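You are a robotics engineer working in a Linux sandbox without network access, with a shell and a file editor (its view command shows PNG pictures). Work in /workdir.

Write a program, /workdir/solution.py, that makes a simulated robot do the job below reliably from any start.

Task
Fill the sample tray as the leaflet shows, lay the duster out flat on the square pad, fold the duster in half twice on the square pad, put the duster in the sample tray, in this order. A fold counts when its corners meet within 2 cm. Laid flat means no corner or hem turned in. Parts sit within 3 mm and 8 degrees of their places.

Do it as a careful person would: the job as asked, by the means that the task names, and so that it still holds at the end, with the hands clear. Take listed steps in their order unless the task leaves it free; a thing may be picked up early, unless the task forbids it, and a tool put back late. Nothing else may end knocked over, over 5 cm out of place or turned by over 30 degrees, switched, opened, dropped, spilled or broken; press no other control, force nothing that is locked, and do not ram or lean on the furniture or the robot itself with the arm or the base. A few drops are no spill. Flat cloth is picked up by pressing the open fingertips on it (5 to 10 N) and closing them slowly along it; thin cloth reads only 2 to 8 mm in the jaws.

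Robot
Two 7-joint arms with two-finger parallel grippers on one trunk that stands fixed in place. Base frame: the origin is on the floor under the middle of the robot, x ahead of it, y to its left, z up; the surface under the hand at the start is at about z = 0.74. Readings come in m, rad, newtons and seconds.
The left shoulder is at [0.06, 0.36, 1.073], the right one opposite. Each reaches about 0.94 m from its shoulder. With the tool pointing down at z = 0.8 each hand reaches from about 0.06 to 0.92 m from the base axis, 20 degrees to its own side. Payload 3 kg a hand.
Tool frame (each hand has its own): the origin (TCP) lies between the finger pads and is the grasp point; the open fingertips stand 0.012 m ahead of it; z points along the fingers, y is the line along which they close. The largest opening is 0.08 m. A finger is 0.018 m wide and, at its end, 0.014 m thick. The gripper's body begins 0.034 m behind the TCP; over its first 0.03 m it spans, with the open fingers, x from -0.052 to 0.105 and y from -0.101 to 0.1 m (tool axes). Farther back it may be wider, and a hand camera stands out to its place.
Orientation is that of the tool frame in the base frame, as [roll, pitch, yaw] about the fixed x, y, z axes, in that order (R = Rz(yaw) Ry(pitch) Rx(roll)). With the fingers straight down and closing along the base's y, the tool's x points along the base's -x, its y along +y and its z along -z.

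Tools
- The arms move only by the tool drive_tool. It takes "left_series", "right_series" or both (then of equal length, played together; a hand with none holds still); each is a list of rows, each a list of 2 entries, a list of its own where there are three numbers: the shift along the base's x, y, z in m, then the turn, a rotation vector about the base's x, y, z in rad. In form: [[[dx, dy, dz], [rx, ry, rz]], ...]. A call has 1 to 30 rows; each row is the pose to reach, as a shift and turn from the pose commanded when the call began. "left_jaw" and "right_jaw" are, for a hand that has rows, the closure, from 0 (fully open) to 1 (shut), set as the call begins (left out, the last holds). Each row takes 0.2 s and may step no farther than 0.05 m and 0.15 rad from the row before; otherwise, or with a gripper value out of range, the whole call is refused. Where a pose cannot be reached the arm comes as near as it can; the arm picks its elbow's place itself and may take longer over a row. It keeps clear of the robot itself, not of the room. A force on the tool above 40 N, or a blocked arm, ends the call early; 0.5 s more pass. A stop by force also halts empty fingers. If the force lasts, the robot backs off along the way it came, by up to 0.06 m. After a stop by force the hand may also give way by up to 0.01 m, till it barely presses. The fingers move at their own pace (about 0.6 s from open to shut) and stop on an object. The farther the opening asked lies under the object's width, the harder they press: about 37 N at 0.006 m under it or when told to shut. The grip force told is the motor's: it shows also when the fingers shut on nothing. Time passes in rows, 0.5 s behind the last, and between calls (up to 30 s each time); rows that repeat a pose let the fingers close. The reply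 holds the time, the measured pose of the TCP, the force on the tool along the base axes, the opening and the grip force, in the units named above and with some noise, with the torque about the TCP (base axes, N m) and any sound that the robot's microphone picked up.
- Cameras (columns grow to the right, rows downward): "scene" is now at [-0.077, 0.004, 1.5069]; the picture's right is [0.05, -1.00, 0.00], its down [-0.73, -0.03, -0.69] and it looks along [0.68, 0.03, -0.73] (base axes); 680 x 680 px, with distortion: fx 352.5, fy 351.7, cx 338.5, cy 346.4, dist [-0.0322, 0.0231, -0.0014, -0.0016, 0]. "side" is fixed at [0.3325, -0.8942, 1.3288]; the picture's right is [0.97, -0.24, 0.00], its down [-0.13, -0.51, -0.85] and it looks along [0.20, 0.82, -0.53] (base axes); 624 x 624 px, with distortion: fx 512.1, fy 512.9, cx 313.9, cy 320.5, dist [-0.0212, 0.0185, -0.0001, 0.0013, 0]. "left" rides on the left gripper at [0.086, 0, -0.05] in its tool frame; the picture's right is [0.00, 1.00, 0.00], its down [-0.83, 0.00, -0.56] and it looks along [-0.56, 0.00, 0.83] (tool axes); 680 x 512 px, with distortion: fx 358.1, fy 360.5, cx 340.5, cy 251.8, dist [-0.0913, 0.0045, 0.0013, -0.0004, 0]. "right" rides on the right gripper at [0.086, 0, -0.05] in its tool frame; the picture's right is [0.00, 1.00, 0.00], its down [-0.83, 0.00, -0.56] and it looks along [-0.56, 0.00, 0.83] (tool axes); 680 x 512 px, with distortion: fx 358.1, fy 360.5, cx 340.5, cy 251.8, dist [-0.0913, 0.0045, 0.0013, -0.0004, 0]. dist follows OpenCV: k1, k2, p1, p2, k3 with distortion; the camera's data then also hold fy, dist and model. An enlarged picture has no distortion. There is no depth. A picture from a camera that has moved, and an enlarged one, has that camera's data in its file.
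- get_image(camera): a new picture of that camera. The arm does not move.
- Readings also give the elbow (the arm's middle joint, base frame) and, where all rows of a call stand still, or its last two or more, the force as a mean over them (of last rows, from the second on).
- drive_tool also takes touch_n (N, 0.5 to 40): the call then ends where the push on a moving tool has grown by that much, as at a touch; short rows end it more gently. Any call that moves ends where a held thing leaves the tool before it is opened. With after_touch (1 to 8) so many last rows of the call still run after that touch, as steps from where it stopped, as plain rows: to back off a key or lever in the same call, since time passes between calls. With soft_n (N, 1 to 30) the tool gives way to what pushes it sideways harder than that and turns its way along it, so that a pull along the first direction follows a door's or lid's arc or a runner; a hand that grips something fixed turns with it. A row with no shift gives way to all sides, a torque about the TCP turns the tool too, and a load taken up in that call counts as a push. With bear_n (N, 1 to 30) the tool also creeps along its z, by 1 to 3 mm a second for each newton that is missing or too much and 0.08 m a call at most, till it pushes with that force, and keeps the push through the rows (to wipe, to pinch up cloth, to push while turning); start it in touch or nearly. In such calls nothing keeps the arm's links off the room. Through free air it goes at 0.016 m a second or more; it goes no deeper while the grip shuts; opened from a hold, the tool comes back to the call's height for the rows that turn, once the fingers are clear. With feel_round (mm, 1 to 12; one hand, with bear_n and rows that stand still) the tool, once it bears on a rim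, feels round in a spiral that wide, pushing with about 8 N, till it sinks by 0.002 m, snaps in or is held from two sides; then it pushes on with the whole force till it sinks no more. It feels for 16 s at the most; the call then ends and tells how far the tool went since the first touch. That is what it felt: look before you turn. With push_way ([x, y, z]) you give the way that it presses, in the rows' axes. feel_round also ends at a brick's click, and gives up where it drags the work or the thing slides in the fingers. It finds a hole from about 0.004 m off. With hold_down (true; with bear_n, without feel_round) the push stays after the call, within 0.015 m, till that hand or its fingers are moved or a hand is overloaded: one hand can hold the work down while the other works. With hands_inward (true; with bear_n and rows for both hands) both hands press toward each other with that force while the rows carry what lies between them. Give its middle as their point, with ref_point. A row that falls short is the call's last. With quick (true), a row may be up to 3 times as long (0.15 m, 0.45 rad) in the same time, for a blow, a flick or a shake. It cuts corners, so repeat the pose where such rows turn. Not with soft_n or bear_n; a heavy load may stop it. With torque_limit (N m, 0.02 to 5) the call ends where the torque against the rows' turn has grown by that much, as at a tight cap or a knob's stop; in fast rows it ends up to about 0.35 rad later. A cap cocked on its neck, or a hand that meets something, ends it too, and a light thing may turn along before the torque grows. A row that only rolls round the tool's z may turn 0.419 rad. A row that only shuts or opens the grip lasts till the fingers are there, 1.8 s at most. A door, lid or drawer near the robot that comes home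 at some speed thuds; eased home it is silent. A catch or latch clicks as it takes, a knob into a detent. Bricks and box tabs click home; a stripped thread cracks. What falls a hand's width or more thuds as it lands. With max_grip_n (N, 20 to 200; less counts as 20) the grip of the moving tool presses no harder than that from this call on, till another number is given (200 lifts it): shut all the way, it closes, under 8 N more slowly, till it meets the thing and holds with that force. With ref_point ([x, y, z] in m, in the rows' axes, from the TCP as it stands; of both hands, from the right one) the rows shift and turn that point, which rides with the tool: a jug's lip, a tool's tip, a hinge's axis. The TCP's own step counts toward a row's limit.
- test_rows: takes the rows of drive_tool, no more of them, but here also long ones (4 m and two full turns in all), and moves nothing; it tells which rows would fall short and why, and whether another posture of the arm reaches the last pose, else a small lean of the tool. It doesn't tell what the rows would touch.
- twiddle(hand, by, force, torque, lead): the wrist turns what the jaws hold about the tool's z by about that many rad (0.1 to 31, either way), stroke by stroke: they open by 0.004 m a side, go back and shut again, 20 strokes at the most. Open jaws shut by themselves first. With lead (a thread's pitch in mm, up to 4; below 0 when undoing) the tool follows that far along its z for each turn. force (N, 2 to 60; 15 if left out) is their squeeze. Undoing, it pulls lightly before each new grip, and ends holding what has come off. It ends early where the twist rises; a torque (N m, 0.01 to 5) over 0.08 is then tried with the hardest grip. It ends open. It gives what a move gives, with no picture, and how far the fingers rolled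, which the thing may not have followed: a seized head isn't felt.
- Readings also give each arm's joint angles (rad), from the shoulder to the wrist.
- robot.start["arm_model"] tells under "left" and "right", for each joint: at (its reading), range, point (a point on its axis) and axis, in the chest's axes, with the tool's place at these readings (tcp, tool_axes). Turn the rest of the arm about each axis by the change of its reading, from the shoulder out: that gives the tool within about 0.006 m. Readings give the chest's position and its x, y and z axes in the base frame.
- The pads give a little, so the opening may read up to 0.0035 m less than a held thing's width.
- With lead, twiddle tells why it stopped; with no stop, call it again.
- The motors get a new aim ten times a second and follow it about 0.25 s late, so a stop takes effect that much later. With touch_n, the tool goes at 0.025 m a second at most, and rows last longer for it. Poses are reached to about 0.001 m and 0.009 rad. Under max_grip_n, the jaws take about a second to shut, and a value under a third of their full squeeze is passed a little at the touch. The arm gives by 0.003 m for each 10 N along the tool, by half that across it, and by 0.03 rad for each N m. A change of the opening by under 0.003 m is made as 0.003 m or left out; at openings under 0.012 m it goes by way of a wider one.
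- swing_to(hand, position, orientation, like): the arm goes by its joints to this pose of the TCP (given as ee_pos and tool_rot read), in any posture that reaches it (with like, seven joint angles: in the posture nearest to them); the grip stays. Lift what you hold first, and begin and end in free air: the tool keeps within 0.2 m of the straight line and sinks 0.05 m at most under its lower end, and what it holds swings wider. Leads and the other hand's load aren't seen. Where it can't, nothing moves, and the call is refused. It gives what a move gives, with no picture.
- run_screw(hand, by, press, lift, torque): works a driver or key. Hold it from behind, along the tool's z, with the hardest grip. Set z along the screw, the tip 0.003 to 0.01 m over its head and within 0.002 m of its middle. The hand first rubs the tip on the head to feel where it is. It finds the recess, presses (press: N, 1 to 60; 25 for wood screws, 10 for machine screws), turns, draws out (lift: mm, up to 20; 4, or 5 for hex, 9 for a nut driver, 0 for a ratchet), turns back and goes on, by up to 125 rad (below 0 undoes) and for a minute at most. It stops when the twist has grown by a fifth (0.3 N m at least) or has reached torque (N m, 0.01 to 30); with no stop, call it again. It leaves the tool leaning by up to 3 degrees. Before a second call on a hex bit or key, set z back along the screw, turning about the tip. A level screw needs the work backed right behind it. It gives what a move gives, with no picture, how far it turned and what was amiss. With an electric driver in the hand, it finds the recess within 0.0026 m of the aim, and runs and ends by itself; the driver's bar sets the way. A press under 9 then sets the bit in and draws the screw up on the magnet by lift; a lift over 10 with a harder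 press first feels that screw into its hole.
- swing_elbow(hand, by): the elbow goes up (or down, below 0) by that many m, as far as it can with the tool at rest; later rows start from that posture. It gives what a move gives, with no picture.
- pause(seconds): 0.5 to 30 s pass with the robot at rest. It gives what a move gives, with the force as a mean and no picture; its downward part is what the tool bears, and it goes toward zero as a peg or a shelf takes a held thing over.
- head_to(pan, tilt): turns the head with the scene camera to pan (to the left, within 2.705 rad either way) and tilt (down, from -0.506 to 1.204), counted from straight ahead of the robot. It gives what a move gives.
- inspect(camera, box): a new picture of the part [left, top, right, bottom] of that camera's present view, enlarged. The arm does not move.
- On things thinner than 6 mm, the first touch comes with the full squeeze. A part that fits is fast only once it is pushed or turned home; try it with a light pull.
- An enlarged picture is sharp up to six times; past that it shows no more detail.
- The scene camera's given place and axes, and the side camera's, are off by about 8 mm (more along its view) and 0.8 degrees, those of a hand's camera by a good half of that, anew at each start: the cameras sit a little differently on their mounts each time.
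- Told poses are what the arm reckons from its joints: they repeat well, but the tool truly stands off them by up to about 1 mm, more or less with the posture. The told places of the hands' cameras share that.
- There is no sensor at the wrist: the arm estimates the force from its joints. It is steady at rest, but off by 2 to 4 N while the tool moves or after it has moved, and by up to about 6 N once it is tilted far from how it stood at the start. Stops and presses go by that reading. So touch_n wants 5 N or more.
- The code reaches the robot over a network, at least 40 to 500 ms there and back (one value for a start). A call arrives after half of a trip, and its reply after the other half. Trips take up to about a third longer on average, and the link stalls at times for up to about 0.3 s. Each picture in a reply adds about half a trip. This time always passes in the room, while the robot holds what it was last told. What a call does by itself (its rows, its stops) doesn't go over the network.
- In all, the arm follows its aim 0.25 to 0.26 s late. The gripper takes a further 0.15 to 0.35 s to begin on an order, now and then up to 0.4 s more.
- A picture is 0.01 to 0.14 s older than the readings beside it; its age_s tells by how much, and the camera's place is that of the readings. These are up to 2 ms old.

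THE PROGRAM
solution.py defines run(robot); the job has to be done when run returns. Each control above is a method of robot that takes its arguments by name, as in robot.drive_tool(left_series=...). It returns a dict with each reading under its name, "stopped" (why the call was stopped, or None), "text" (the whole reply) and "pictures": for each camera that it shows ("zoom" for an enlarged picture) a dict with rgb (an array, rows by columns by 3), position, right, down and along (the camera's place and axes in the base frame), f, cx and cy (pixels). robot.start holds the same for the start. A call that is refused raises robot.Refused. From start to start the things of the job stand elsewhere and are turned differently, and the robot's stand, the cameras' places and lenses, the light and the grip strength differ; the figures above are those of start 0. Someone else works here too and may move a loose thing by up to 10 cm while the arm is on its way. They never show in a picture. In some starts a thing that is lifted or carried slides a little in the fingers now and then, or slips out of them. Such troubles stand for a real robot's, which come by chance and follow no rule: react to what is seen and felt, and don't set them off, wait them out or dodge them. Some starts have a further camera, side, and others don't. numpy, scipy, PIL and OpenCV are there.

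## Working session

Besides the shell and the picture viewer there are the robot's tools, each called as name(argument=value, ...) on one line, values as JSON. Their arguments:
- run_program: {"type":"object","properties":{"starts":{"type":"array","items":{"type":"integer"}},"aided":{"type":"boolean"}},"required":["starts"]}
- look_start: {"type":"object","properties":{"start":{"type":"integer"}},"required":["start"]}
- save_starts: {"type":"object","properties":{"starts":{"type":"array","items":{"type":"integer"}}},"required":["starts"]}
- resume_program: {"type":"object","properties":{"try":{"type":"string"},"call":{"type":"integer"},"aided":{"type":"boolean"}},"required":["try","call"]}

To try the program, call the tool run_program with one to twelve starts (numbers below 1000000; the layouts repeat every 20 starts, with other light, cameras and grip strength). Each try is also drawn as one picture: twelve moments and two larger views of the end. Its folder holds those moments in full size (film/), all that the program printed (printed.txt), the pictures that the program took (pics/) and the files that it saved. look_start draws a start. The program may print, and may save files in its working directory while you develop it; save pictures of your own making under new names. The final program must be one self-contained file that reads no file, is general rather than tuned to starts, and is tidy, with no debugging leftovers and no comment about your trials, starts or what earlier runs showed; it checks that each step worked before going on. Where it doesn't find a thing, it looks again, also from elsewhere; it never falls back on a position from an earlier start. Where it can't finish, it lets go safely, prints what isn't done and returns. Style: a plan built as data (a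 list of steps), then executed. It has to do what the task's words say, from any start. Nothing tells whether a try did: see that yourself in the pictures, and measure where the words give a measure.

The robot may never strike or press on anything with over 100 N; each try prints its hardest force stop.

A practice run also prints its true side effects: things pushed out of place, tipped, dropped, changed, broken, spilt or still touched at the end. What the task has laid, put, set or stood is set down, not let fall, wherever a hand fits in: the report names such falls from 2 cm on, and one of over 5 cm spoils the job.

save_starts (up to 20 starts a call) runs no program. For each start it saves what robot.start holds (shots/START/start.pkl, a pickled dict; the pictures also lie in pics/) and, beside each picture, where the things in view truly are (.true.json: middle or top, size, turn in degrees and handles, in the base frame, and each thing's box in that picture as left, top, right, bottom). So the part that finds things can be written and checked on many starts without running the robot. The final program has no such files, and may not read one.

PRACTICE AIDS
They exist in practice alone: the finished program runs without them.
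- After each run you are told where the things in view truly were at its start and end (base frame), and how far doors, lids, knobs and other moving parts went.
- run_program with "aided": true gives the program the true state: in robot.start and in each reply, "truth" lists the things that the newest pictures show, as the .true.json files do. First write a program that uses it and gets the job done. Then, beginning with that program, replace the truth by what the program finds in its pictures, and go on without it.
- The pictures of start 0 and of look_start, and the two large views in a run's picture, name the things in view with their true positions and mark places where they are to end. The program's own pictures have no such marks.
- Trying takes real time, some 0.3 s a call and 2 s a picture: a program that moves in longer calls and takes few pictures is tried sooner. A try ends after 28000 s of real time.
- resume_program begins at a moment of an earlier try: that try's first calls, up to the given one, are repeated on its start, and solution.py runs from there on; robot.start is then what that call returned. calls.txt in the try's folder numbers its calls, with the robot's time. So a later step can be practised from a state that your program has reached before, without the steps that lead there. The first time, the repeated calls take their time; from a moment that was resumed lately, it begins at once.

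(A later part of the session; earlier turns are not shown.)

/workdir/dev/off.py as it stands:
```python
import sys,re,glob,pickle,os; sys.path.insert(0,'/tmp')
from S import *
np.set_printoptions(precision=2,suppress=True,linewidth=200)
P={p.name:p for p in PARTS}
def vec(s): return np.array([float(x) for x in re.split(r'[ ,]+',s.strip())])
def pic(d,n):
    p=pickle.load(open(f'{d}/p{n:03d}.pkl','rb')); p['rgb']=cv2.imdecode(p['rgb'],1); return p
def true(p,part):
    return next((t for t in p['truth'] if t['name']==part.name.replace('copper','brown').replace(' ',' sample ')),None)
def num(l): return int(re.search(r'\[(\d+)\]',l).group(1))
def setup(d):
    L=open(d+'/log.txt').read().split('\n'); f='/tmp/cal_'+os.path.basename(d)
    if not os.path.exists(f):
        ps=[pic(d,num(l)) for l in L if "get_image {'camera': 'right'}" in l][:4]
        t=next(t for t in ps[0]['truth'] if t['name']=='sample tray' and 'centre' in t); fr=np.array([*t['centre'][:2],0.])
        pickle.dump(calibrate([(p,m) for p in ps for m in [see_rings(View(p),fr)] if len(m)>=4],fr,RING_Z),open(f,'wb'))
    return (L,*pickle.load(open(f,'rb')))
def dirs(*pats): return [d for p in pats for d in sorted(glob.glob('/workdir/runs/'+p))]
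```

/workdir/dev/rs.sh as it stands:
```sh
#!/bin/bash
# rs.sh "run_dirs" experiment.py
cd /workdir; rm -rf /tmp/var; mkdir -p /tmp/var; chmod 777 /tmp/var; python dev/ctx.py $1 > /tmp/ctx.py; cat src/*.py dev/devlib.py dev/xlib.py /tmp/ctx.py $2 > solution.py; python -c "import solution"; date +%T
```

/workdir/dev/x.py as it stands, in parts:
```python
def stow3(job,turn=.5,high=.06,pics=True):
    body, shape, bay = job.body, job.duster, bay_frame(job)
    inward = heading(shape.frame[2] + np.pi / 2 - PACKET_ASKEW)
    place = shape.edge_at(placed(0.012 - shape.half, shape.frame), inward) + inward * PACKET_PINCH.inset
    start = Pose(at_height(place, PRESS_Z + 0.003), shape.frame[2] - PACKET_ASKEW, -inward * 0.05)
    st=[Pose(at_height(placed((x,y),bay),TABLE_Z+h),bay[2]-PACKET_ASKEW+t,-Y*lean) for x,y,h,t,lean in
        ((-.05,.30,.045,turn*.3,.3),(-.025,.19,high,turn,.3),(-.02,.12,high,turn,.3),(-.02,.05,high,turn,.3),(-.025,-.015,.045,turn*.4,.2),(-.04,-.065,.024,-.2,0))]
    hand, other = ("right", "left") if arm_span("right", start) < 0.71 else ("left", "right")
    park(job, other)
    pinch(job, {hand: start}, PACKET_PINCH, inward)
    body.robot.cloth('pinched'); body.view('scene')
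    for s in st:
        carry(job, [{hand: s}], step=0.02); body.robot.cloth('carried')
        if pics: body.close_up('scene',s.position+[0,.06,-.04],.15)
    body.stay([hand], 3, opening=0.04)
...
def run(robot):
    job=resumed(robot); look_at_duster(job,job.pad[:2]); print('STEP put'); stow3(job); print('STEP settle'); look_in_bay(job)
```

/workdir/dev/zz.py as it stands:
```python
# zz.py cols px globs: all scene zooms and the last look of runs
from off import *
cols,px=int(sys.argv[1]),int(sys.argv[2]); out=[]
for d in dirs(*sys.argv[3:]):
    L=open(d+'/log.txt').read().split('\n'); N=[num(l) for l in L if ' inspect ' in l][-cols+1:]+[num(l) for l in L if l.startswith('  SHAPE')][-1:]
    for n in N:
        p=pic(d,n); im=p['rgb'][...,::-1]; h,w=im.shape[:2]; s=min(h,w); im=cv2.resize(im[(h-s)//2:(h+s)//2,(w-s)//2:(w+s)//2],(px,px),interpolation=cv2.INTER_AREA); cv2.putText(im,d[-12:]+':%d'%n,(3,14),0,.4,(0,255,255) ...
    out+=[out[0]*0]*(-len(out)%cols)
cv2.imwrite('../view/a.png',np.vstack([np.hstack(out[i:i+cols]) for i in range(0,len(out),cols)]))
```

```bash
cd /workdir/dev; python zz.py 7 220 065_start100; grep TRUE ../runs/065_start100/log.txt | cut -c1-100
```

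```text
  TRUE  open 0.26 top 0.767 z [13, 6, 6, 6] d [8, 8, 5, 10, 8, 9] h9 [[0.741, 0.365, 0.753], [0.743,
  TRUE pinched open 0.24 top 0.771 z [13, 7, 6, 6] d [7, 8, 4, 9, 8, 9] h9 [[0.746, 0.362, 0.753], [
  TRUE carried open 0.23 top 0.791 z [14, 7, 7, 6] d [8, 7, 5, 9, 7, 8] h8 [[0.711, 0.303, 0.754], [
  TRUE carried open 0.22 top 0.805 z [14, 7, 7, 6] d [8, 7, 4, 10, 8, 9] h8 [[0.702, 0.209, 0.754], 
  TRUE carried open 0.21 top 0.806 z [14, 7, 7, 7] d [9, 8, 4, 9, 8, 8] h8 [[0.708, 0.139, 0.754], [
  TRUE carried open 0.22 top 0.806 z [9, 4, 5, 5] d [8, 6, 6, 6, 4, 6] h6 [[0.709, 0.072, 0.749], [0
  TRUE carried open 0.23 top 0.79 z [18, 12, 12, 11] d [9, 6, 5, 10, 7, 4] h7 [[0.715, 0.002, 0.758]
  TRUE carried open 0.22 top 0.79 z [18, 12, 11, 11] d [9, 6, 8, 12, 8, 5] h10 [[0.715, -0.061, 0.75
  TRUE  open 0.23 top 0.778 z [18, 10, 11, 10] d [10, 8, 4, 15, 11, 10] h13 [[0.725, -0.057, 0.758],
```

View /workdir/view/a.png

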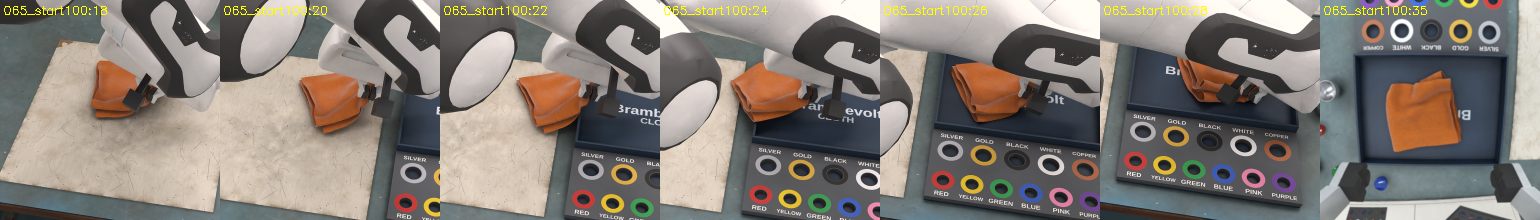

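```bash
cd /workdir; sed -i 's/stow3(job); /stow3(job,.3,.055,False); /; s/(-.04,-.065,.024,-.2,0)/(-.035,-.065,.024,-.1,0)/' dev/x.py; dev/rs.sh "064_start100" dev/x.py; sed -n 1,138p src/e_parts.py; sed -n 171,353p src/e_parts.py
```

```text
07:11:32
# ---------------------------------------------------------------- seeing the parts

# The black reflector's rim is as grey as the table, so its edge shows this much farther in.
BLACK_RIM = 0.0015

# Where the right camera looks for parts: a spot in the tray's frame, from what height and slant, and on which floor.
SEARCH = (
    ((-0.09, -0.28), 0.30, 0.2, TABLE_Z), ((0.12, -0.29), 0.30, 0.3, TABLE_Z), ((0.24, -0.12), 0.33, 0.4, TABLE_Z),
    ((0.28, -0.36), 0.33, 0.5, TABLE_Z), ((-0.1, -0.45), 0.35, 0.2, TABLE_Z), ((0.0, -0.22), 0.25, 0.4, TABLE_Z),
    ((0.2, -0.18), 0.25, 0.4, TABLE_Z), ((-0.1, 0.0), 0.35, 0.2, TABLE_Z), ((0.1, 0.2), 0.35, 0.3, TABLE_Z),
    ((-0.05, 0.0), 0.25, 0.2, TRAY_PLATE_Z), ((0.0, 0.0), 0.25, 0.2, TRAY_FLOOR_Z))


def colour_at(view, place, z, radii):
    """Colour samples on circles round a place."""
    spokes = heading(np.linspace(0, 2 * np.pi, 24, endpoint=False)).T
    return lab(view.sample(at_height(place + np.asarray(radii)[:, None, None] * spokes, z))).reshape(-1, 3)


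def colour_name(samples, kind):
    """The colour of a part of this kind that the samples show, or None."""
    light, *tint = np.median(samples, 0)
    if np.hypot(*tint) > 20:
        off = {part.colour: abs(nearest_angle(np.degrees(bearing(tint)) - HUES[part.colour], 0, 360))
               for part in PARTS if part.kind == kind and part.colour in HUES}
        return min(off, key=off.get) if min(off.values()) < 16 else None
    if kind == LENS or np.hypot(*tint) > 15:
        return None
    if light < 24:
        return "black"
    return "silver" if np.percentile(samples[:, 0], 92) - np.percentile(samples[:, 0], 20) > 0.28 * light else "white"


def see_parts(view, middle, half, floor=TABLE_Z, cell=0.001):
    """The upright parts in a view, each with its place and votes."""
    grid, found = Grid(middle, half, cell), []
    for kind in KINDS:
        z = floor + kind.rim
        points = grid.points(z)
        votes = circle_votes(edge_field(view.sample(points)) * view.shows(points), kind.radius / cell)
        for index in np.argwhere((votes > 0.55) & (votes == ndimage.maximum_filter(votes, 21))):
            place = grid.place(index)
            colour = colour_name(colour_at(view, place, z, kind.radius * 0.75 * np.sqrt(np.linspace(0, 1, 8))), kind)
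            found += [(part, place, votes[tuple(index)]) for part in PARTS if (part.kind, part.colour) == (kind, colour)]
    return [(part, place, votes) for part, place, votes in found
            if not any(distance(place, there) < 0.02 and more > votes for _, there, more in found)]


def find_rim(view, part, near, z, reach):
    """The middle of a part's rim by its far half, which stands out against what lies behind; and its votes."""
    radius = part.kind.radius - (BLACK_RIM if part.colour == "black" else 0.0)
    return find_circle(view, near, z, radius, reach, FAR_HALF)


def see_held(view, part, tcp):
    """How far the held part seems to stand aside of the tool, and how far it has slid down in the fingers."""
    z = tcp[2] + part.kind.rim - part.kind.grip
    place, _, slide = max(((*find_rim(view, part, tcp[:2], z - slide, 0.002), slide)
                           for slide in np.arange(-0.002, 0.0095, 0.001)), key=lambda fit: fit[1])
    sight = tcp[:2] - view.position[:2]
    beyond, aside = within((*tcp[:2], bearing(sight)), place)
    return normal(unit(sight)) * aside, slide - beyond * (view.position[2] - z + slide) / np.linalg.norm(sight)


def sits(job, view, part):
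    """Whether the view shows a part in its hole."""
    hole = placed(part.hole, job.tray)
    if part.kind == LENS:
        return colour_name(colour_at(view, hole, TRAY_PLATE_Z, (0.0, 0.002, 0.004)), LENS) == part.colour
    place, votes = find_circle(view, hole, TRAY_FLOOR_Z + part.kind.rim, part.kind.radius, 0.008)
    print('  SITS', part.name, (place - hole) * 1000, votes)
    return votes > 0.5 and distance(place, hole) < 0.003


def floor_at(job, place):
    """The height of what a part stands on at a place."""
    if box_gap(job.tray, TRAY_HALF, place) > 0:
        return TABLE_Z
    in_hole = min(distance(place, placed(part.hole, job.tray)) for part in PARTS) < 0.003
    return TRAY_FLOOR_Z if in_hole or box_gap(bay_frame(job), BAY_HALF, place) < 0 else TRAY_PLATE_Z


def see_loose_parts(job, view, middle, half, floor=TABLE_Z):
    """The parts that stand loose on a floor of this height, each with its place and votes."""
    return [(part, place, votes) for part, place, votes in see_parts(view, middle, half, floor)
            if part not in job.seated and floor_at(job, place) == floor
            and leaflet_gap(job, at_height(place, TABLE_Z)) > 0]


def find_parts(job, wanted=PARTS):
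    """Look over the table round the tray, and last over the tray itself, till the wanted parts are found."""
    best = {}
    for count, (spot, height, slant, floor) in enumerate(SEARCH):
        if count >= 3 and all(part in best or part in job.seated for part in wanted):
            break
        target = placed(spot, job.tray)
        if not travel(job, looking_pose(at_height(target, TABLE_Z), height, 0.0, slant), opening=MAX_OPENING):
            continue
        view = job.body.view("right")
        for part, place, votes in see_loose_parts(job, view, target, 0.3, floor):
            score = votes - distance(place, view.position[:2]) - (floor > TABLE_Z)
            if score > best.get(part, (-9,))[0] and clear_of_fingers(view, at_height(place, floor), 20):
                best[part] = score, place
    job.loose = {part: place for part, (_, place) in best.items()}


# ---------------------------------------------------------------- room for the hand

LIFT = 0.043
Option = namedtuple("Option", "merit pose")


def box_gap(frame, half, points):
    """How far points lie outside a rectangle."""
    return (np.abs(within(frame, points)) - half).max(-1)


def bay_frame(job):
    return np.array([*placed(BAY_MIDDLE, job.tray), job.tray[2]])


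def leaflet_gap(job, points):
    """How far points lie off the leaflet and its stand."""
    deep, side = np.moveaxis(within(job.leaflet, points), -1, 0)
    before = ((points[..., 2] - TABLE_Z) * LEAFLET_DEPTH - deep * LEAFLET_HEIGHT) / np.hypot(LEAFLET_DEPTH, LEAFLET_HEIGHT)
    return np.maximum(before, np.abs(side) - LEAFLET_WIDTH / 2)


def hand_points(opening):
    """Points on the fingers and on the gripper's body, in the tool's frame."""
    fingers = [(x, side * (opening / 2 + share * thick), z)
               for z, thick in ((0.012, 0.014), (0.0, 0.014), (-0.008, 0.016), (-0.02, 0.021))
               for x in (-0.009, 0.0, 0.009) for side in (-1, 1) for share in (0, 1)]
    body = product(np.linspace(-0.052, 0.035, 5), np.linspace(-0.1, 0.1, 11), (-0.034, -0.07, -0.11))
    camera = product((0.06, 0.085, 0.105), (-0.022, 0.0, 0.022), (-0.034, -0.07))
    return np.array([*fingers, *body, *camera])


def release_opening(part):
    return 2 * part.kind.radius + 0.007


def seating_poses(job, part):
    return holding_poses(job, part, placed(part.hole, job.tray), release_opening(part), 0.4)


def gripping_pose(job, part):
    """The best pose to grip a loose part in, if possible with a tilt that also suits its hole; or None."""
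    grips = holding_poses(job, part, job.loose[part], grip_opening(part))
    seats = seating_poses(job, part)
    merits = {tilt: grip.merit + (seats[tilt].merit if tilt in seats else -1) for tilt, grip in grips.items()}
    return grips[max(merits, key=merits.get)].pose if grips else None


def with_tilt(options, tilt):
    return next((option.pose for near, option in options.items() if abs(near - tilt) < 0.025), None)


def off_leaflet(job, pose):
    """The pose, drawn back from the leaflet far enough for the hand to turn."""
    deep, side = within(job.leaflet, pose.position)
    room = 0.17 - max(pose.position[2] - TABLE_Z, 0.06) * LEAFLET_DEPTH / LEAFLET_HEIGHT
    if deep < -room or abs(side) > LEAFLET_WIDTH / 2 + 0.17:
        return []
    return [pose.shifted(at_height(heading(job.leaflet[2]) * -(deep + room), 0.0))]


def travel(job, goal, **options):
    """Take the right hand to a pose above the things, round the leaflet."""
    start = job.body.pose("right")
    return job.body.move("right", *off_leaflet(job, start), *off_leaflet(job, goal), goal, **options)


# ---------------------------------------------------------------- filling the tray

HOLE_DEPTH = TRAY_PLATE_Z - TRAY_FLOOR_Z
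PECKS = [np.zeros(2)] + [heading(turn * np.pi / 3 + start) * radius
                         for radius, start in ((0.0012, 0.0), (0.0023, np.pi / 6)) for turn in (0, 3, 1, 4, 2, 5)]


def tilt_of(pose):
    return float(pose.lean @ heading(pose.yaw))


def holds_part(job, part):
    return abs(job.body.opening("right") - 2 * part.kind.radius) < 0.006


def aim_at_part(job, part):
    """Hover over a loose part; gives the pose to grip it in, as seen from there."""
    kind = part.kind
    for _ in range(5):
        if part not in job.loose:
            find_parts(job, [part])
        pose = gripping_pose(job, part) if part in job.loose else None
        if pose is None:
            raise Trouble("it is out of reach" if part in job.loose else "it is not in sight")
        above = kind.rim + LIFT + TABLE_Z - TRAY_PLATE_Z
        rise(job, ["right"], TABLE_Z + 0.08)
        if not travel(job, pose.shifted(UP * above), opening=MAX_OPENING):
            raise Trouble("the hand cannot get over it")
        view = job.body.view("right")
        floor = floor_at(job, job.loose.pop(part))
        for seen, place, _ in see_loose_parts(job, view, pose.position, 0.13, floor):
            if seen == part or floor == TABLE_Z and seen in job.loose and distance(place, job.loose[seen]) > 0.01:
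                job.loose[seen] = place
        if part in job.loose and distance(job.loose[part], pose.position[:2]) < 0.008:
            place, _ = find_rim(view, part, job.loose[part], floor + kind.rim, 0.003)
            pose = pose.at(at_height(place, pose.position[2]))
            if clearance(job, pose, grip_opening(part), part) > 0:
                return pose
    raise Trouble("it does not stay where it was seen")


def pick(job, part):
    """Grip a loose part and lift it over the others."""
    body, pose = job.body, aim_at_part(job, part)
    body.move("right", pose.shifted(UP * 0.045), pose.shifted(UP * 0.028), opening=grip_opening(part), step=0.012)
    del job.loose[part]
    if not body.move("right", pose, touch_n=7):
        raise Trouble("something is in the fingers' way")
    body.stay(["right"], opening=0.0)
    if not holds_part(job, part):
        release(job, part)
        raise Trouble("the fingers missed it")
    job.held = part
    body.move("right", pose.shifted(UP * LIFT), step=0.02)
    if not holds_part(job, part):
        raise Trouble("it slipped from the fingers")
    return pose


def release(job, part):
    """Open the fingers a little and draw them off the part."""
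    job.body.stay(["right"], opening=release_opening(part))
    job.held = None
    job.body.move("right", job.body.pose("right").shifted(UP * LIFT), step=0.02)


def set_down(job, part, tilt):
    """Stand the held part on the table, on the nearest free spot where an upright hand can take it again."""
    here = job.body.pose("right").position[:2]
    spots = Grid(placed((0.0, -0.27), job.tray), np.array([0.12, 0.09]), 0.02).points(0.0).reshape(-1, 3)[:, :2]
    for spot in sorted(spots, key=lambda spot: distance(spot, here)):
        if any(distance(spot, place) < 0.06 for place in job.loose.values()) or \
                not 0.36 < distance(spot, SHOULDER["right"][:2]) < 0.72:
            continue
        pose = with_tilt(holding_poses(job, part, spot, release_opening(part)), tilt)
        if pose and travel(job, pose.shifted(UP * LIFT)):
            job.body.move("right", pose.shifted(UP * -0.002), touch_n=5)
            release(job, part)
            job.loose[part] = spot
            return
    raise Trouble("there is no room to set it down")


def aim_at_hole(job, part, tilt):
    """Carry the part over its hole; gives the pose in which it will be seated, as seen from there."""
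    pose = with_tilt(seating_poses(job, part), tilt)
    if pose is None or not travel(job, pose.level(TABLE_Z + part.kind.grip + LIFT)):
        raise Trouble("the hand cannot get over its hole")
    view = job.body.view("right")
    if not holds_part(job, part):
        raise Trouble("it slipped from the fingers")
    ring, votes = find_circle(view, pose.position[:2], RING_Z, part.kind.ring, 0.006)
    aside, slide = see_held(view, part, job.body.pose("right").position)
    print('  RING', part.name, (ring - pose.position[:2]) * 1000, round(votes, 2), 'aside', aside * 1000, 'slide', round(slide * 1000, 1))
    if votes < 0.5:
        raise Trouble("its ring is not in sight")
    return pose.at(at_height(ring - aside, pose.position[2] + max(slide, 0.0)))


def insert(job, part, pose):
    """Lower the part into its hole; if it lands on the hole's edge, lift it and try again a little to the side."""
    body = job.body
    body.move("right", pose.shifted(UP * 0.025), step=0.012)
    for shift in PECKS:
        aim = pose.shifted(at_height(placed(shift, (0, 0, pose.yaw)), 0.0))
        body.move("right", aim.shifted(UP * (HOLE_DEPTH + 0.004)), step=0.012, settle=1)
        body.move("right", aim.shifted(UP * -0.003), touch_n=6, step=0.003)
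        reached = body.pose("right")
        print('  DEPTH', part.name, (reached.position - pose.position) * 1000)
        if not holds_part(job, part):
            break
        if reached.position[2] < pose.position[2] + HOLE_DEPTH / 2:
            return
        body.move("right", reached.shifted(UP * 0.004))
    raise Trouble("it does not go into its hole")


def seat_part(job, part):
    """Take a part to its hole, by way of a nearer spot if the grip that reaches it does not suit the hole."""
    if part in job.seated:
        return
    tilt = tilt_of(pick(job, part))
    if with_tilt(seating_poses(job, part), tilt) is None:
        set_down(job, part, tilt)
        tilt = tilt_of(pick(job, part))
    insert(job, part, aim_at_hole(job, part, tilt))
    release(job, part)
    job.seated.add(part)
    if not sits(job, job.body.view("right"), part):
        check_parts(job)


def check_parts(job):
    """See that every part that was put in its hole sits there."""
    view = follow_tray(job)
    astray = {part for part in job.seated if not sits(job, view, part)}
    job.seated -= astray
    if astray:
        raise Trouble("not in its hole: " + ", ".join(sorted(part.name for part in astray)))


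def free_hand(job):
    """After a mishap with a part: set down what is still held and take a new look at the tray."""
    rise(job, ["right"], TABLE_Z + REFLECTOR.grip + LIFT)
    if job.held and holds_part(job, job.held):
        set_down(job, job.held, tilt_of(job.body.pose("right")))
    job.held = None
    follow_tray(job)
```

resume_program(try="064_start100", call=128, aided=true)

```text
start 100: the program ran to its end; ended at 343 s after 29 calls; force stops 0; side effects: none; picture: runs/066_start100/film.png
truly, at the start (base frame, m): gold sample reflector middle [0.425, -0.36, 0.754], turned -36.0 degrees; white sample reflector middle [0.524, -0.363, 0.754], turned -172.0 degrees; silver sample reflector middle [0.629, -0.298, 0.754], turned -92.0 degrees; brown sample reflector middle [0.779, -0.441, 0.754], turned -75.0 degrees; black sample reflector middle [0.79, -0.361, 0.754], turned -107.0 degrees; blue sample lens middle [0.815, -0.209, 0.751], turned 6.0 degrees; pink sample lens middle [0.667, -0.404, 0.751], turned 147.0 degrees; red sample lens middle [0.707, -0.334, 0.751], turned 170.0 degrees; purple sample lens middle [0.43, -0.475, 0.751], turned 30.0 degrees; yellow sample lens middle [0.508, -0.426, 0.751], turned 78.0 degrees; green sample lens middle [0.795, -0.297, 0.751], turned 84.0 degrees; duster middle [0.693, 0.518, 0.754], its own corners [[0.64, 0.593, 0.741], [0.629, 0.509, 0.741], [0.766, 0.445, 0.742], [0.812, 0.573, 0.741]], 36% lying open; square pad top [0.6, 0.225, 0.742], turned -90.0 degrees; sample tray top [0.666, -0.11, 0.745], turned -90.0 degrees; sample tray middle [0.6, -0.11, 0.754], turned -90.0 degrees
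truly, at the end (base frame, m): gold sample reflector middle [0.425, -0.36, 0.754], turned -36.0 degrees; white sample reflector middle [0.524, -0.363, 0.754], turned -172.0 degrees; silver sample reflector middle [0.629, -0.298, 0.754], turned -92.0 degrees; brown sample reflector middle [0.779, -0.441, 0.754], turned -75.0 degrees; black sample reflector middle [0.79, -0.361, 0.754], turned -107.0 degrees; blue sample lens middle [0.815, -0.209, 0.751], turned 6.0 degrees; pink sample lens middle [0.667, -0.404, 0.751], turned 147.0 degrees; red sample lens middle [0.707, -0.334, 0.751], turned 170.0 degrees; purple sample lens middle [0.43, -0.475, 0.751], turned 30.0 degrees; yellow sample lens middle [0.508, -0.426, 0.751], turned 78.0 degrees; green sample lens middle [0.795, -0.297, 0.751], turned 84.0 degrees; duster middle [0.677, -0.126, 0.751], its own corners [[0.733, -0.057, 0.754], [0.73, -0.05, 0.75], [0.723, -0.054, 0.751], [0.721, -0.05, 0.75]], 25% lying open; square pad top [0.6, 0.225, 0.742], turned -90.0 degrees; sample tray top [0.666, -0.11, 0.745], turned -90.0 degrees; sample tray middle [0.6, -0.11, 0.754], turned -90.0 degrees; sample tray leaflet middle [0.958, -0.135, 0.873], turned -86.0 degrees
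```

```bash
cd /workdir; wc -l src/*.py; cat src/h_fold.py
```

```text
  292 src/a_base.py
   77 src/b_see.py
  183 src/c_things.py
  122 src/d_survey.py
  353 src/e_parts.py
  189 src/f_shape.py
  414 src/g_cloth.py
  167 src/h_fold.py
   54 src/i_plan.py
 1851 total
# ---------------------------------------------------------------- folding the duster

# margin: from a corner to the pinch, along the edge; dip: of the outer finger; high, lean: how the hand lets go;
# flap: from the hand to the edge once that is unrolled; pucker: how far the pinch draws the corner in; aside: how far
# the upper half is set to the left; trust: the share of an overshoot seen at the fold that shows at the edge;
# top, size: the height and the outline of the folded cloth.
Fold = namedtuple("Fold", "pinch margin dip high lean flap pucker aside trust top size")
FIRST_FOLD = Fold(Pinch(0.036, 0.011, 7, 0.0008), margin=0.045, dip=0.0, high=0.004, lean=0.2, flap=0.022, pucker=0.003,
                  aside=0.004, trust=0.4, top=PAD_Z + 0.005, size=np.array([0.5, 1.0]) * DUSTER_SIDE)
SECOND_FOLD = Fold(Pinch(0.046, 0.016, 11, 0.0025), margin=0.06, dip=0.05, high=0.015, lean=0.6, flap=0.037, pucker=0.0,
                   aside=0.0, trust=0.8, top=PAD_Z + 0.010, size=np.array([0.5, 0.5]) * DUSTER_SIDE)
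STOP_SHORT = 0.012


def measures(shape, size, slack):
    """Whether the outline is that of neatly stacked layers of this length and width."""
    over = 2 * shape.half - size
    return over.max() < slack and over.min() > -0.012 and shape.spread * DUSTER_SIDE ** 2 > 0.88 * size.prod()


def head_outline(job):
    """The outline as the head's camera sees it, which works while the hands hold the duster."""
    frame = job.duster.frame
    return duster_shape(job.body.close_up("scene", at_height(frame, CLOTH_Z), 0.17), frame, 0.22)


def overshoot(unfolded, folded, place, ahead):
    """How far the carried edge would pass the resting one, abreast of a place, judged by the fold; None if unseen."""
    if unfolded is None or folded is None:
        return None
    first, last = (unfolded.edge_at(place, way) @ ahead for way in (ahead, -ahead))
    past = 2 * folded.edge_at(place, ahead) @ ahead - first - last
    return past if abs(last - first - DUSTER_SIDE) < 0.02 and abs(past) < 0.04 else None


def skimming(hand, pose, opening, z):
    """The pose, leaned into reach, with its lowest fingertip at height z."""
    pose = eased(hand, pose.level(z + FINGERTIP)) or pose
    return pose.shifted(UP * (z - (pose.position + pose.rotation.apply(hand_points(opening)))[:, 2].min()))


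def arc(start, end, height, parts):
    """Stations along an arch between two poses of each hand."""
    return [{hand: start[hand].toward(end[hand], (part + (1 - np.cos(np.pi * part)) / 2) / 2)
             .shifted(UP * height * np.sin(np.pi * part)) for hand in start} for part in parts]


def fold_over(job, routes, fold):
    """Carry an edge over onto the opposite one; routes gives each hand the tip it moves and the tip that is to meet."""
    body, shape = job.body, job.duster
    moving, resting = ({hand: shape.tips[route[end]].place for hand, route in routes.items()} for end in (0, 1))
    ahead = unit(sum(resting[hand] - moving[hand] for hand in routes))
    sides = {hand: normal(ahead) * np.sign(normal(ahead) @ (shape.middle - moving[hand])) for hand in routes}

    def beside(hand, corner, back, inward, lean=0.0):
        yaw = nearest_angle(bearing(sides[hand]), easy_yaw(hand, shape.middle))
        return Pose(at_height(corner - ahead * back + sides[hand] * inward, PRESS_Z + 0.002), yaw, ahead * lean)

    def over(backs, high, lean=0.0):
        return {hand: skimming(hand, beside(hand, resting[hand] + normal(ahead) * fold.aside, back,
                                            fold.margin - fold.pucker, lean), 0.03, fold.top + high)
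                for hand, back in zip(routes, np.broadcast_to(backs, len(routes)))}

    park(job, *HANDS)
    body.call("head_to", pan=0.0, tilt=0.87)
    body.view("scene")
    unfolded = head_outline(job)
    grips = {hand: beside(hand, moving[hand], 0.0, fold.margin, -fold.dip) for hand in routes}
    edges = {hand: shape.edge_at(pose.position[:2], ahead) for hand, pose in grips.items()}
    body.robot.cloth('before')
    pinch(job, {hand: pose.at(at_height(edges[hand] + ahead * fold.pinch.inset, pose.position[2]))
                for hand, pose in grips.items()}, fold.pinch, ahead)
    start = {hand: body.pose(hand) for hand in routes}
    for lean, parts in ((0.0, np.arange(1, 7) / 10), (fold.lean, np.arange(7, 11) / 10)):
        carry(job, arc(start, over(fold.flap + STOP_SHORT, fold.high, lean), 0.075 - fold.high / 2, parts), settle=1)
    folded = head_outline(job)
    past = np.array([overshoot(unfolded, folded, edge, ahead) or -STOP_SHORT for edge in edges.values()]) + STOP_SHORT
    flaps = fold.flap + np.clip(fold.trust * past, -0.008, STOP_SHORT)
    print('  NOTE past', (past * 1000).round())
    carry(job, [over(flaps, fold.high, fold.lean)], step=0.006, settle=1)
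    body.robot.cloth('held')
    body.stay(routes, 2, opening=0.03)
    body.robot.cloth('opened')
    body.drive(by_hand([over(flaps - 0.012, 0.002), over(-0.02, 0.002)]), step=0.008)
    body.robot.cloth('swept')
    press(job, {hand: skimming(hand, beside(hand, corner, 0.022, 0.028), 0.0, fold.top + 0.002)
                for hand, corner in resting.items()}, 0.0, 8, dict.fromkeys(routes, ahead * 0.03))
    rise(job, routes, HOVER_Z + 0.02)
    check_fold(job, shape, fold)


def check_fold(job, unfolded, fold):
    """The lower half stays put, so an upper half that stands out beyond it or a fold out of place shows in the outline."""
    shape = look_at_duster(job, job.pad[:2])
    beyond = max(-unfolded.depth(point) for point in shape.points)
    print('  NOTE beyond', round(beyond * 1000))
    if beyond > 0.014 or not (measures(shape, fold.size, 0.009) and on_pad(job, shape)):
        raise Trouble("the corners do not meet")


def fold_once(job):
    """Fold the near half onto the far one, with both hands."""
    fold_over(job, {"right": (0, 1), "left": (3, 2)}, FIRST_FOLD)


def fold_twice(job):
    """Fold the right half of the strip onto the left one, so that the second fold faces the tray."""
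    fold_over(job, {"left": (1, 2)}, SECOND_FOLD)


# ---------------------------------------------------------------- putting the duster away

PACKET_PINCH = Pinch(opening=0.046, inset=0.016, force=9, least=0.0025)
PACKET_ASKEW = 0.4


def look_in_bay(job):
    """The duster's outline in the tray's bay, seen from above by the right camera."""
    clear_hands(job)
    park(job, "left")
    bay = bay_frame(job)
    view = look_from(job, "right", looking_pose(at_height(bay, TABLE_Z), 0.3, 0.0, 0.15))
    shape = duster_shape(view, bay, 0.25, TRAY_FLOOR_Z + 0.012)
    job.body.robot.seen(shape)
    if shape is None or box_gap(bay, BAY_HALF, shape.middle) > -0.03:
        raise Trouble("it is not in the bay")
    job.duster = shape
    return shape


def stow(job):
    """Take the packet where its two folds meet, so that no layer can slide, and draw it over the wall into the bay."""
    body, shape = job.body, job.duster
    inward = heading(shape.frame[2] + np.pi / 2 - PACKET_ASKEW)
    place = shape.edge_at(placed(0.012 - shape.half, shape.frame), inward) + inward * PACKET_PINCH.inset
    start = Pose(at_height(place, PRESS_Z + 0.003), shape.frame[2] - PACKET_ASKEW, -inward * 0.05)
    end = Pose(at_height(placed((-0.035, -0.055), bay_frame(job)), TRAY_FLOOR_Z + 0.02), job.tray[2] - PACKET_ASKEW - 0.25)
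    stations = [start.toward(end, part).level(TABLE_Z + high).shifted([aside, 0, 0])._replace(lean=-inward * lean)
                for part, high, aside, lean in ((0.08, 0.065, 0, 0.3), (0.8, 0.065, 0.03, 0.3), (0.93, 0.04, 0.015, 0.2))]
    hand, other = ("right", "left") if arm_span("right", start) < 0.71 else ("left", "right")
    park(job, other)
    pinch(job, {hand: start}, PACKET_PINCH, inward)
    body.robot.cloth('pinched')
    carry(job, [{hand: station} for station in stations + [end]], step=0.02)
    body.robot.cloth('carried')
    body.stay([hand], 3, opening=0.04)


def in_bay(job, shape):
    return box_gap(bay_frame(job), BAY_HALF, shape.points).max() < -0.002


def settle(job):
    """Draw the packet clear of the bay's walls and press its loose corners down."""
    shape = look_in_bay(job)
    for _ in range(3):
        if not in_bay(job, shape):
            press(job, {"right": Pose(at_height(shape.frame, PRESS_Z + 0.012), shape.frame[2])}, 0.07, 5)
            drag(job, {"right": Pose(at_height(bay_frame(job), PRESS_Z), job.tray[2])}, 5)
            shape = look_in_bay(job)
    out = heading(shape.frame[2] + np.pi / 2)
    pose = Pose(at_height(placed(shape.half - [0.04, 0.025], shape.frame), PRESS_Z + 0.012), bearing(out))
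    if box_gap(bay_frame(job), BAY_HALF, pose.position) < -0.04:
        press(job, {"right": pose}, 0.04, 9, {"right": out * 0.03})
        shape = look_in_bay(job)
    if not (in_bay(job, shape) and measures(shape, SECOND_FOLD.size, 0.03)):
        raise Trouble("it does not lie folded in the bay")
```

```bash
cd /workdir; cat dev/x.py; cat dev/devlib.py; cat dev/e12.py; cat src/i_plan.py; cat dev/mk.sh dev/rs.sh
```

```text
def stow3(job,turn=.5,high=.06,pics=True):
    body, shape, bay = job.body, job.duster, bay_frame(job)
    inward = heading(shape.frame[2] + np.pi / 2 - PACKET_ASKEW)
    place = shape.edge_at(placed(0.012 - shape.half, shape.frame), inward) + inward * PACKET_PINCH.inset
    start = Pose(at_height(place, PRESS_Z + 0.003), shape.frame[2] - PACKET_ASKEW, -inward * 0.05)
    st=[Pose(at_height(placed((x,y),bay),TABLE_Z+h),bay[2]-PACKET_ASKEW+t,-Y*lean) for x,y,h,t,lean in
        ((-.05,.30,.045,turn*.3,.3),(-.025,.19,high,turn,.3),(-.02,.12,high,turn,.3),(-.02,.05,high,turn,.3),(-.025,-.015,.045,turn*.4,.2),(-.035,-.065,.024,-.1,0))]
    hand, other = ("right", "left") if arm_span("right", start) < 0.71 else ("left", "right")
    park(job, other)
    pinch(job, {hand: start}, PACKET_PINCH, inward)
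    body.robot.cloth('pinched'); body.view('scene')
    for s in st:
        carry(job, [{hand: s}], step=0.02); body.robot.cloth('carried')
        if pics: body.close_up('scene',s.position+[0,.06,-.04],.15)
    body.stay([hand], 3, opening=0.04)
@dev
def run(robot):
    job=resumed(robot); look_at_duster(job,job.pad[:2]); print('STEP put'); stow3(job,.3,.055,False); print('STEP settle'); look_in_bay(job)

# ======================= development only =======================
import os, pickle, time, traceback
_print = print
_log = []; _T0=time.time(); CAP=4200; SKIP=False
def print(*a):
    s = ' '.join(str(x) for x in a)
    with open('log.txt', 'a') as f: f.write(s + '\n')
np.set_printoptions(precision=4, suppress=True, linewidth=200)
_KNOWN = ('clock','left_','right_','chest','head pan','left joints','right joints','taken')
class Spy:
    def __init__(s, robot):
        s._r = robot; s.start = robot.start; s.Refused = robot.Refused; s.n = 0; s.truth = robot.start.get('truth'); s.last=dict(robot.start); s.npic=0
    def __getattr__(s, name):
        f = getattr(s._r, name)
        def g(**k):
            if time.time()-_T0>CAP: raise SystemError('real time cap')
            try: r = f(**k)
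            except s.Refused as e:
                print('   REFUSED', name, e); raise
            s.n += 1
            s.last.update({a:b for a,b in r.items() if a!='pictures'})
            if r.get('truth'): s.truth = r['truth']
            extra = [l.split('; the commanded')[0] for l in r['text'].split('\n') if not l.startswith(_KNOWN) and 'times; it has' not in l and 'stops so far' not in l]
            hs = [h for h in HANDS if h + '_series' in k]
            opts = {a: (round(b,3) if isinstance(b,float) else b) for a, b in k.items() if 'series' not in a}
            line = f"   [{s.n}] t={s.last['clock']} {name} {opts}"
            if name != 'test_rows':
                for h in hs: line += f" {h[0].upper()}x{len(k[h+'_series'])} {r[h+'_ee_pos']} F{r[h+'_wrist_force']} o={r[h+'_opening']}/{r[h+'_finger_force']}"
            for c, p in r.get('pictures', {}).items():
                pickle.dump(dict(p, rgb=cv2.imencode('.png', p['rgb'])[1], cam=k.get('camera'), truth=s.truth), open(f'p{s.n:03d}.pkl', 'wb'))
            print(line, *extra)
            if hs or name.startswith('swing'): open('joints.txt','a').write(f"{s.n} "+' | '.join(f"{r[h+'_joint angles']} e{r[h+'_elbow']} p{r[h+'_ee_pos']} r{r[h+'_tool_rot']}" for h in HANDS)+'\n')
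            return r
        return g
    def thing(s, name, key=None):
        for t in s.truth or []:
            if t['name'] == name and (key is None or key in t): return t
    def cloth(s, tag=''):
        t = s.thing('duster')
        if t:
            c = np.array(t['own_corners'])
            print('  TRUE', tag, 'open', t['lies_open'], 'top', t['top_z'], 'z', [int(round((q[2]-0.74)*1000)) for q in c], 'd', [int(round(1000*distance(c[i], c[j]))) for i, j in ((0,1),(1,2),(2,3),(3,0),(0,2),(1,3))], f'h{1000*max(distance(a[:2],b[:2]) for a in c for b in c):.0f}', t['own_corners'])
        return t
    def seen(s, shape):
        if shape: print(f'  SHAPE [{s.n}] t={s.last["clock"]:.0f} {shape.spread:.3f}', 'size', (shape.half*2000).round().astype(int), 'sides', (shape.sides*1000).round().astype(int), 'clean', [round(t.clean, 1) for t in shape.tips], f'n{shape.notch*1000:.0f}', shape.frame.round(3))
        s.cloth()
def dev(fn):
    def run(robot):
        t0 = time.time()
        try: fn(Spy(robot))
        except Exception:
            print(traceback.format_exc()); _print('EXC', traceback.format_exc()[-300:])
        print('real', time.time() - t0)
    return run

def variant(options):
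    for i in range(99):
        try: os.mkdir(f'/tmp/var/{i}'); break
        except FileExistsError: pass
    print('NOTE variant', i, options[i % len(options)], os.getcwd(), time.strftime('%T')); return options[i % len(options)]
def corners(job,cam,idx):
    for i in idx:
        job.body.close_up(cam,at_height(job.duster.tips[i].place,0.75),0.045); print('  ZOOM',job.body.robot.n,i)
def hooked(step):
    def act(job):
        try: step.action(job)
        finally:
            if step.action is measure_pad: print('frames',job.tray,job.pad,job.leaflet,job.body.camera_error)
        if step.action is fold_once: corners(job,'left',(1,2))
        if step.action is fold_twice: corners(job,'left',(2,))
        if step.action is settle: corners(job,'right',(2,))
    return act
@dev
def run(robot):
    job=Job(robot); acts={s.action:hooked(s) for s in PLAN}
    plan=[s._replace(action=acts[s.action],back_to=acts.get(s.back_to)) for s in PLAN]
    if SKIP: plan=[s for s in plan if 'seat' not in s.name and 'parts' not in s.name]
    undone=execute(plan,job); print('NOTE undone',[s.name for s in undone]); park(job,*HANDS)
# ---------------------------------------------------------------- the plan

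# recover: what frees the hands after a mishap; back_to: the action to take up again then, if not the step's own.
Step = namedtuple("Step", "name action recover back_to tries", defaults=(None, None, 3))

PLAN = [
    Step("find the tray, the pad and the leaflet", find_furniture),
    Step("measure the tray", measure_tray, back_to=find_furniture),
    Step("measure the leaflet", measure_leaflet, back_to=find_furniture),
    Step("find the parts", find_parts),
    *[Step(f"seat the {part.name}", partial(seat_part, part=part), free_hand, find_parts, 4) for part in PARTS],
    Step("check the filled tray", check_parts, back_to=find_parts),
    Step("measure the pad", measure_pad, find_furniture),
    Step("lay the duster flat on the pad", lay_flat, lay_aside),
    Step("fold the duster in half", fold_once, lay_aside, lay_flat, 5),
    Step("fold the duster in half again", fold_twice, lay_aside, lay_flat, 5),
    Step("put the duster in the tray", stow, lay_aside, lay_flat),
    Step("settle the duster in the tray", settle, lay_aside, lay_flat),
]


def worked(name, action, job):
    """Carry out an action; tells whether it worked."""
    try:
        action(job)
    except Trouble as trouble:
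        print(f"Could not {name}: {trouble}.")
        return False
    return True


def execute(plan, job):
    """Work through a plan, going back after a mishap; gives the steps that remain undone."""
    failures, index = Counter(), 0
    while index < len(plan):
        step = plan[index]
        print('STEP', step.name, job.body.robot.n)
        if worked(step.name, step.action, job):
            index += 1
            continue
        failures[step.name] += 1
        if step.recover:
            worked("recover from that", step.recover, job)
        if failures[step.name] == step.tries:
            break
        index = [other.action for other in plan].index(step.back_to or step.action)
    return plan[index:]


def run(robot):
    job = Job(robot)
    undone = execute(PLAN, job)
    worked("clear the hands", lambda job: park(job, *HANDS), job)
    print("Not done: " + "; ".join(step.name for step in undone) + "." if undone else "The job is done.")
#!/bin/bash
cat "$@" > /workdir/solution.py
#!/bin/bash
# rs.sh "run_dirs" experiment.py
cd /workdir; rm -rf /tmp/var; mkdir -p /tmp/var; chmod 777 /tmp/var; python dev/ctx.py $1 > /tmp/ctx.py; cat src/*.py dev/devlib.py dev/xlib.py /tmp/ctx.py $2 > solution.py; python -c "import solution"; date +%T
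```

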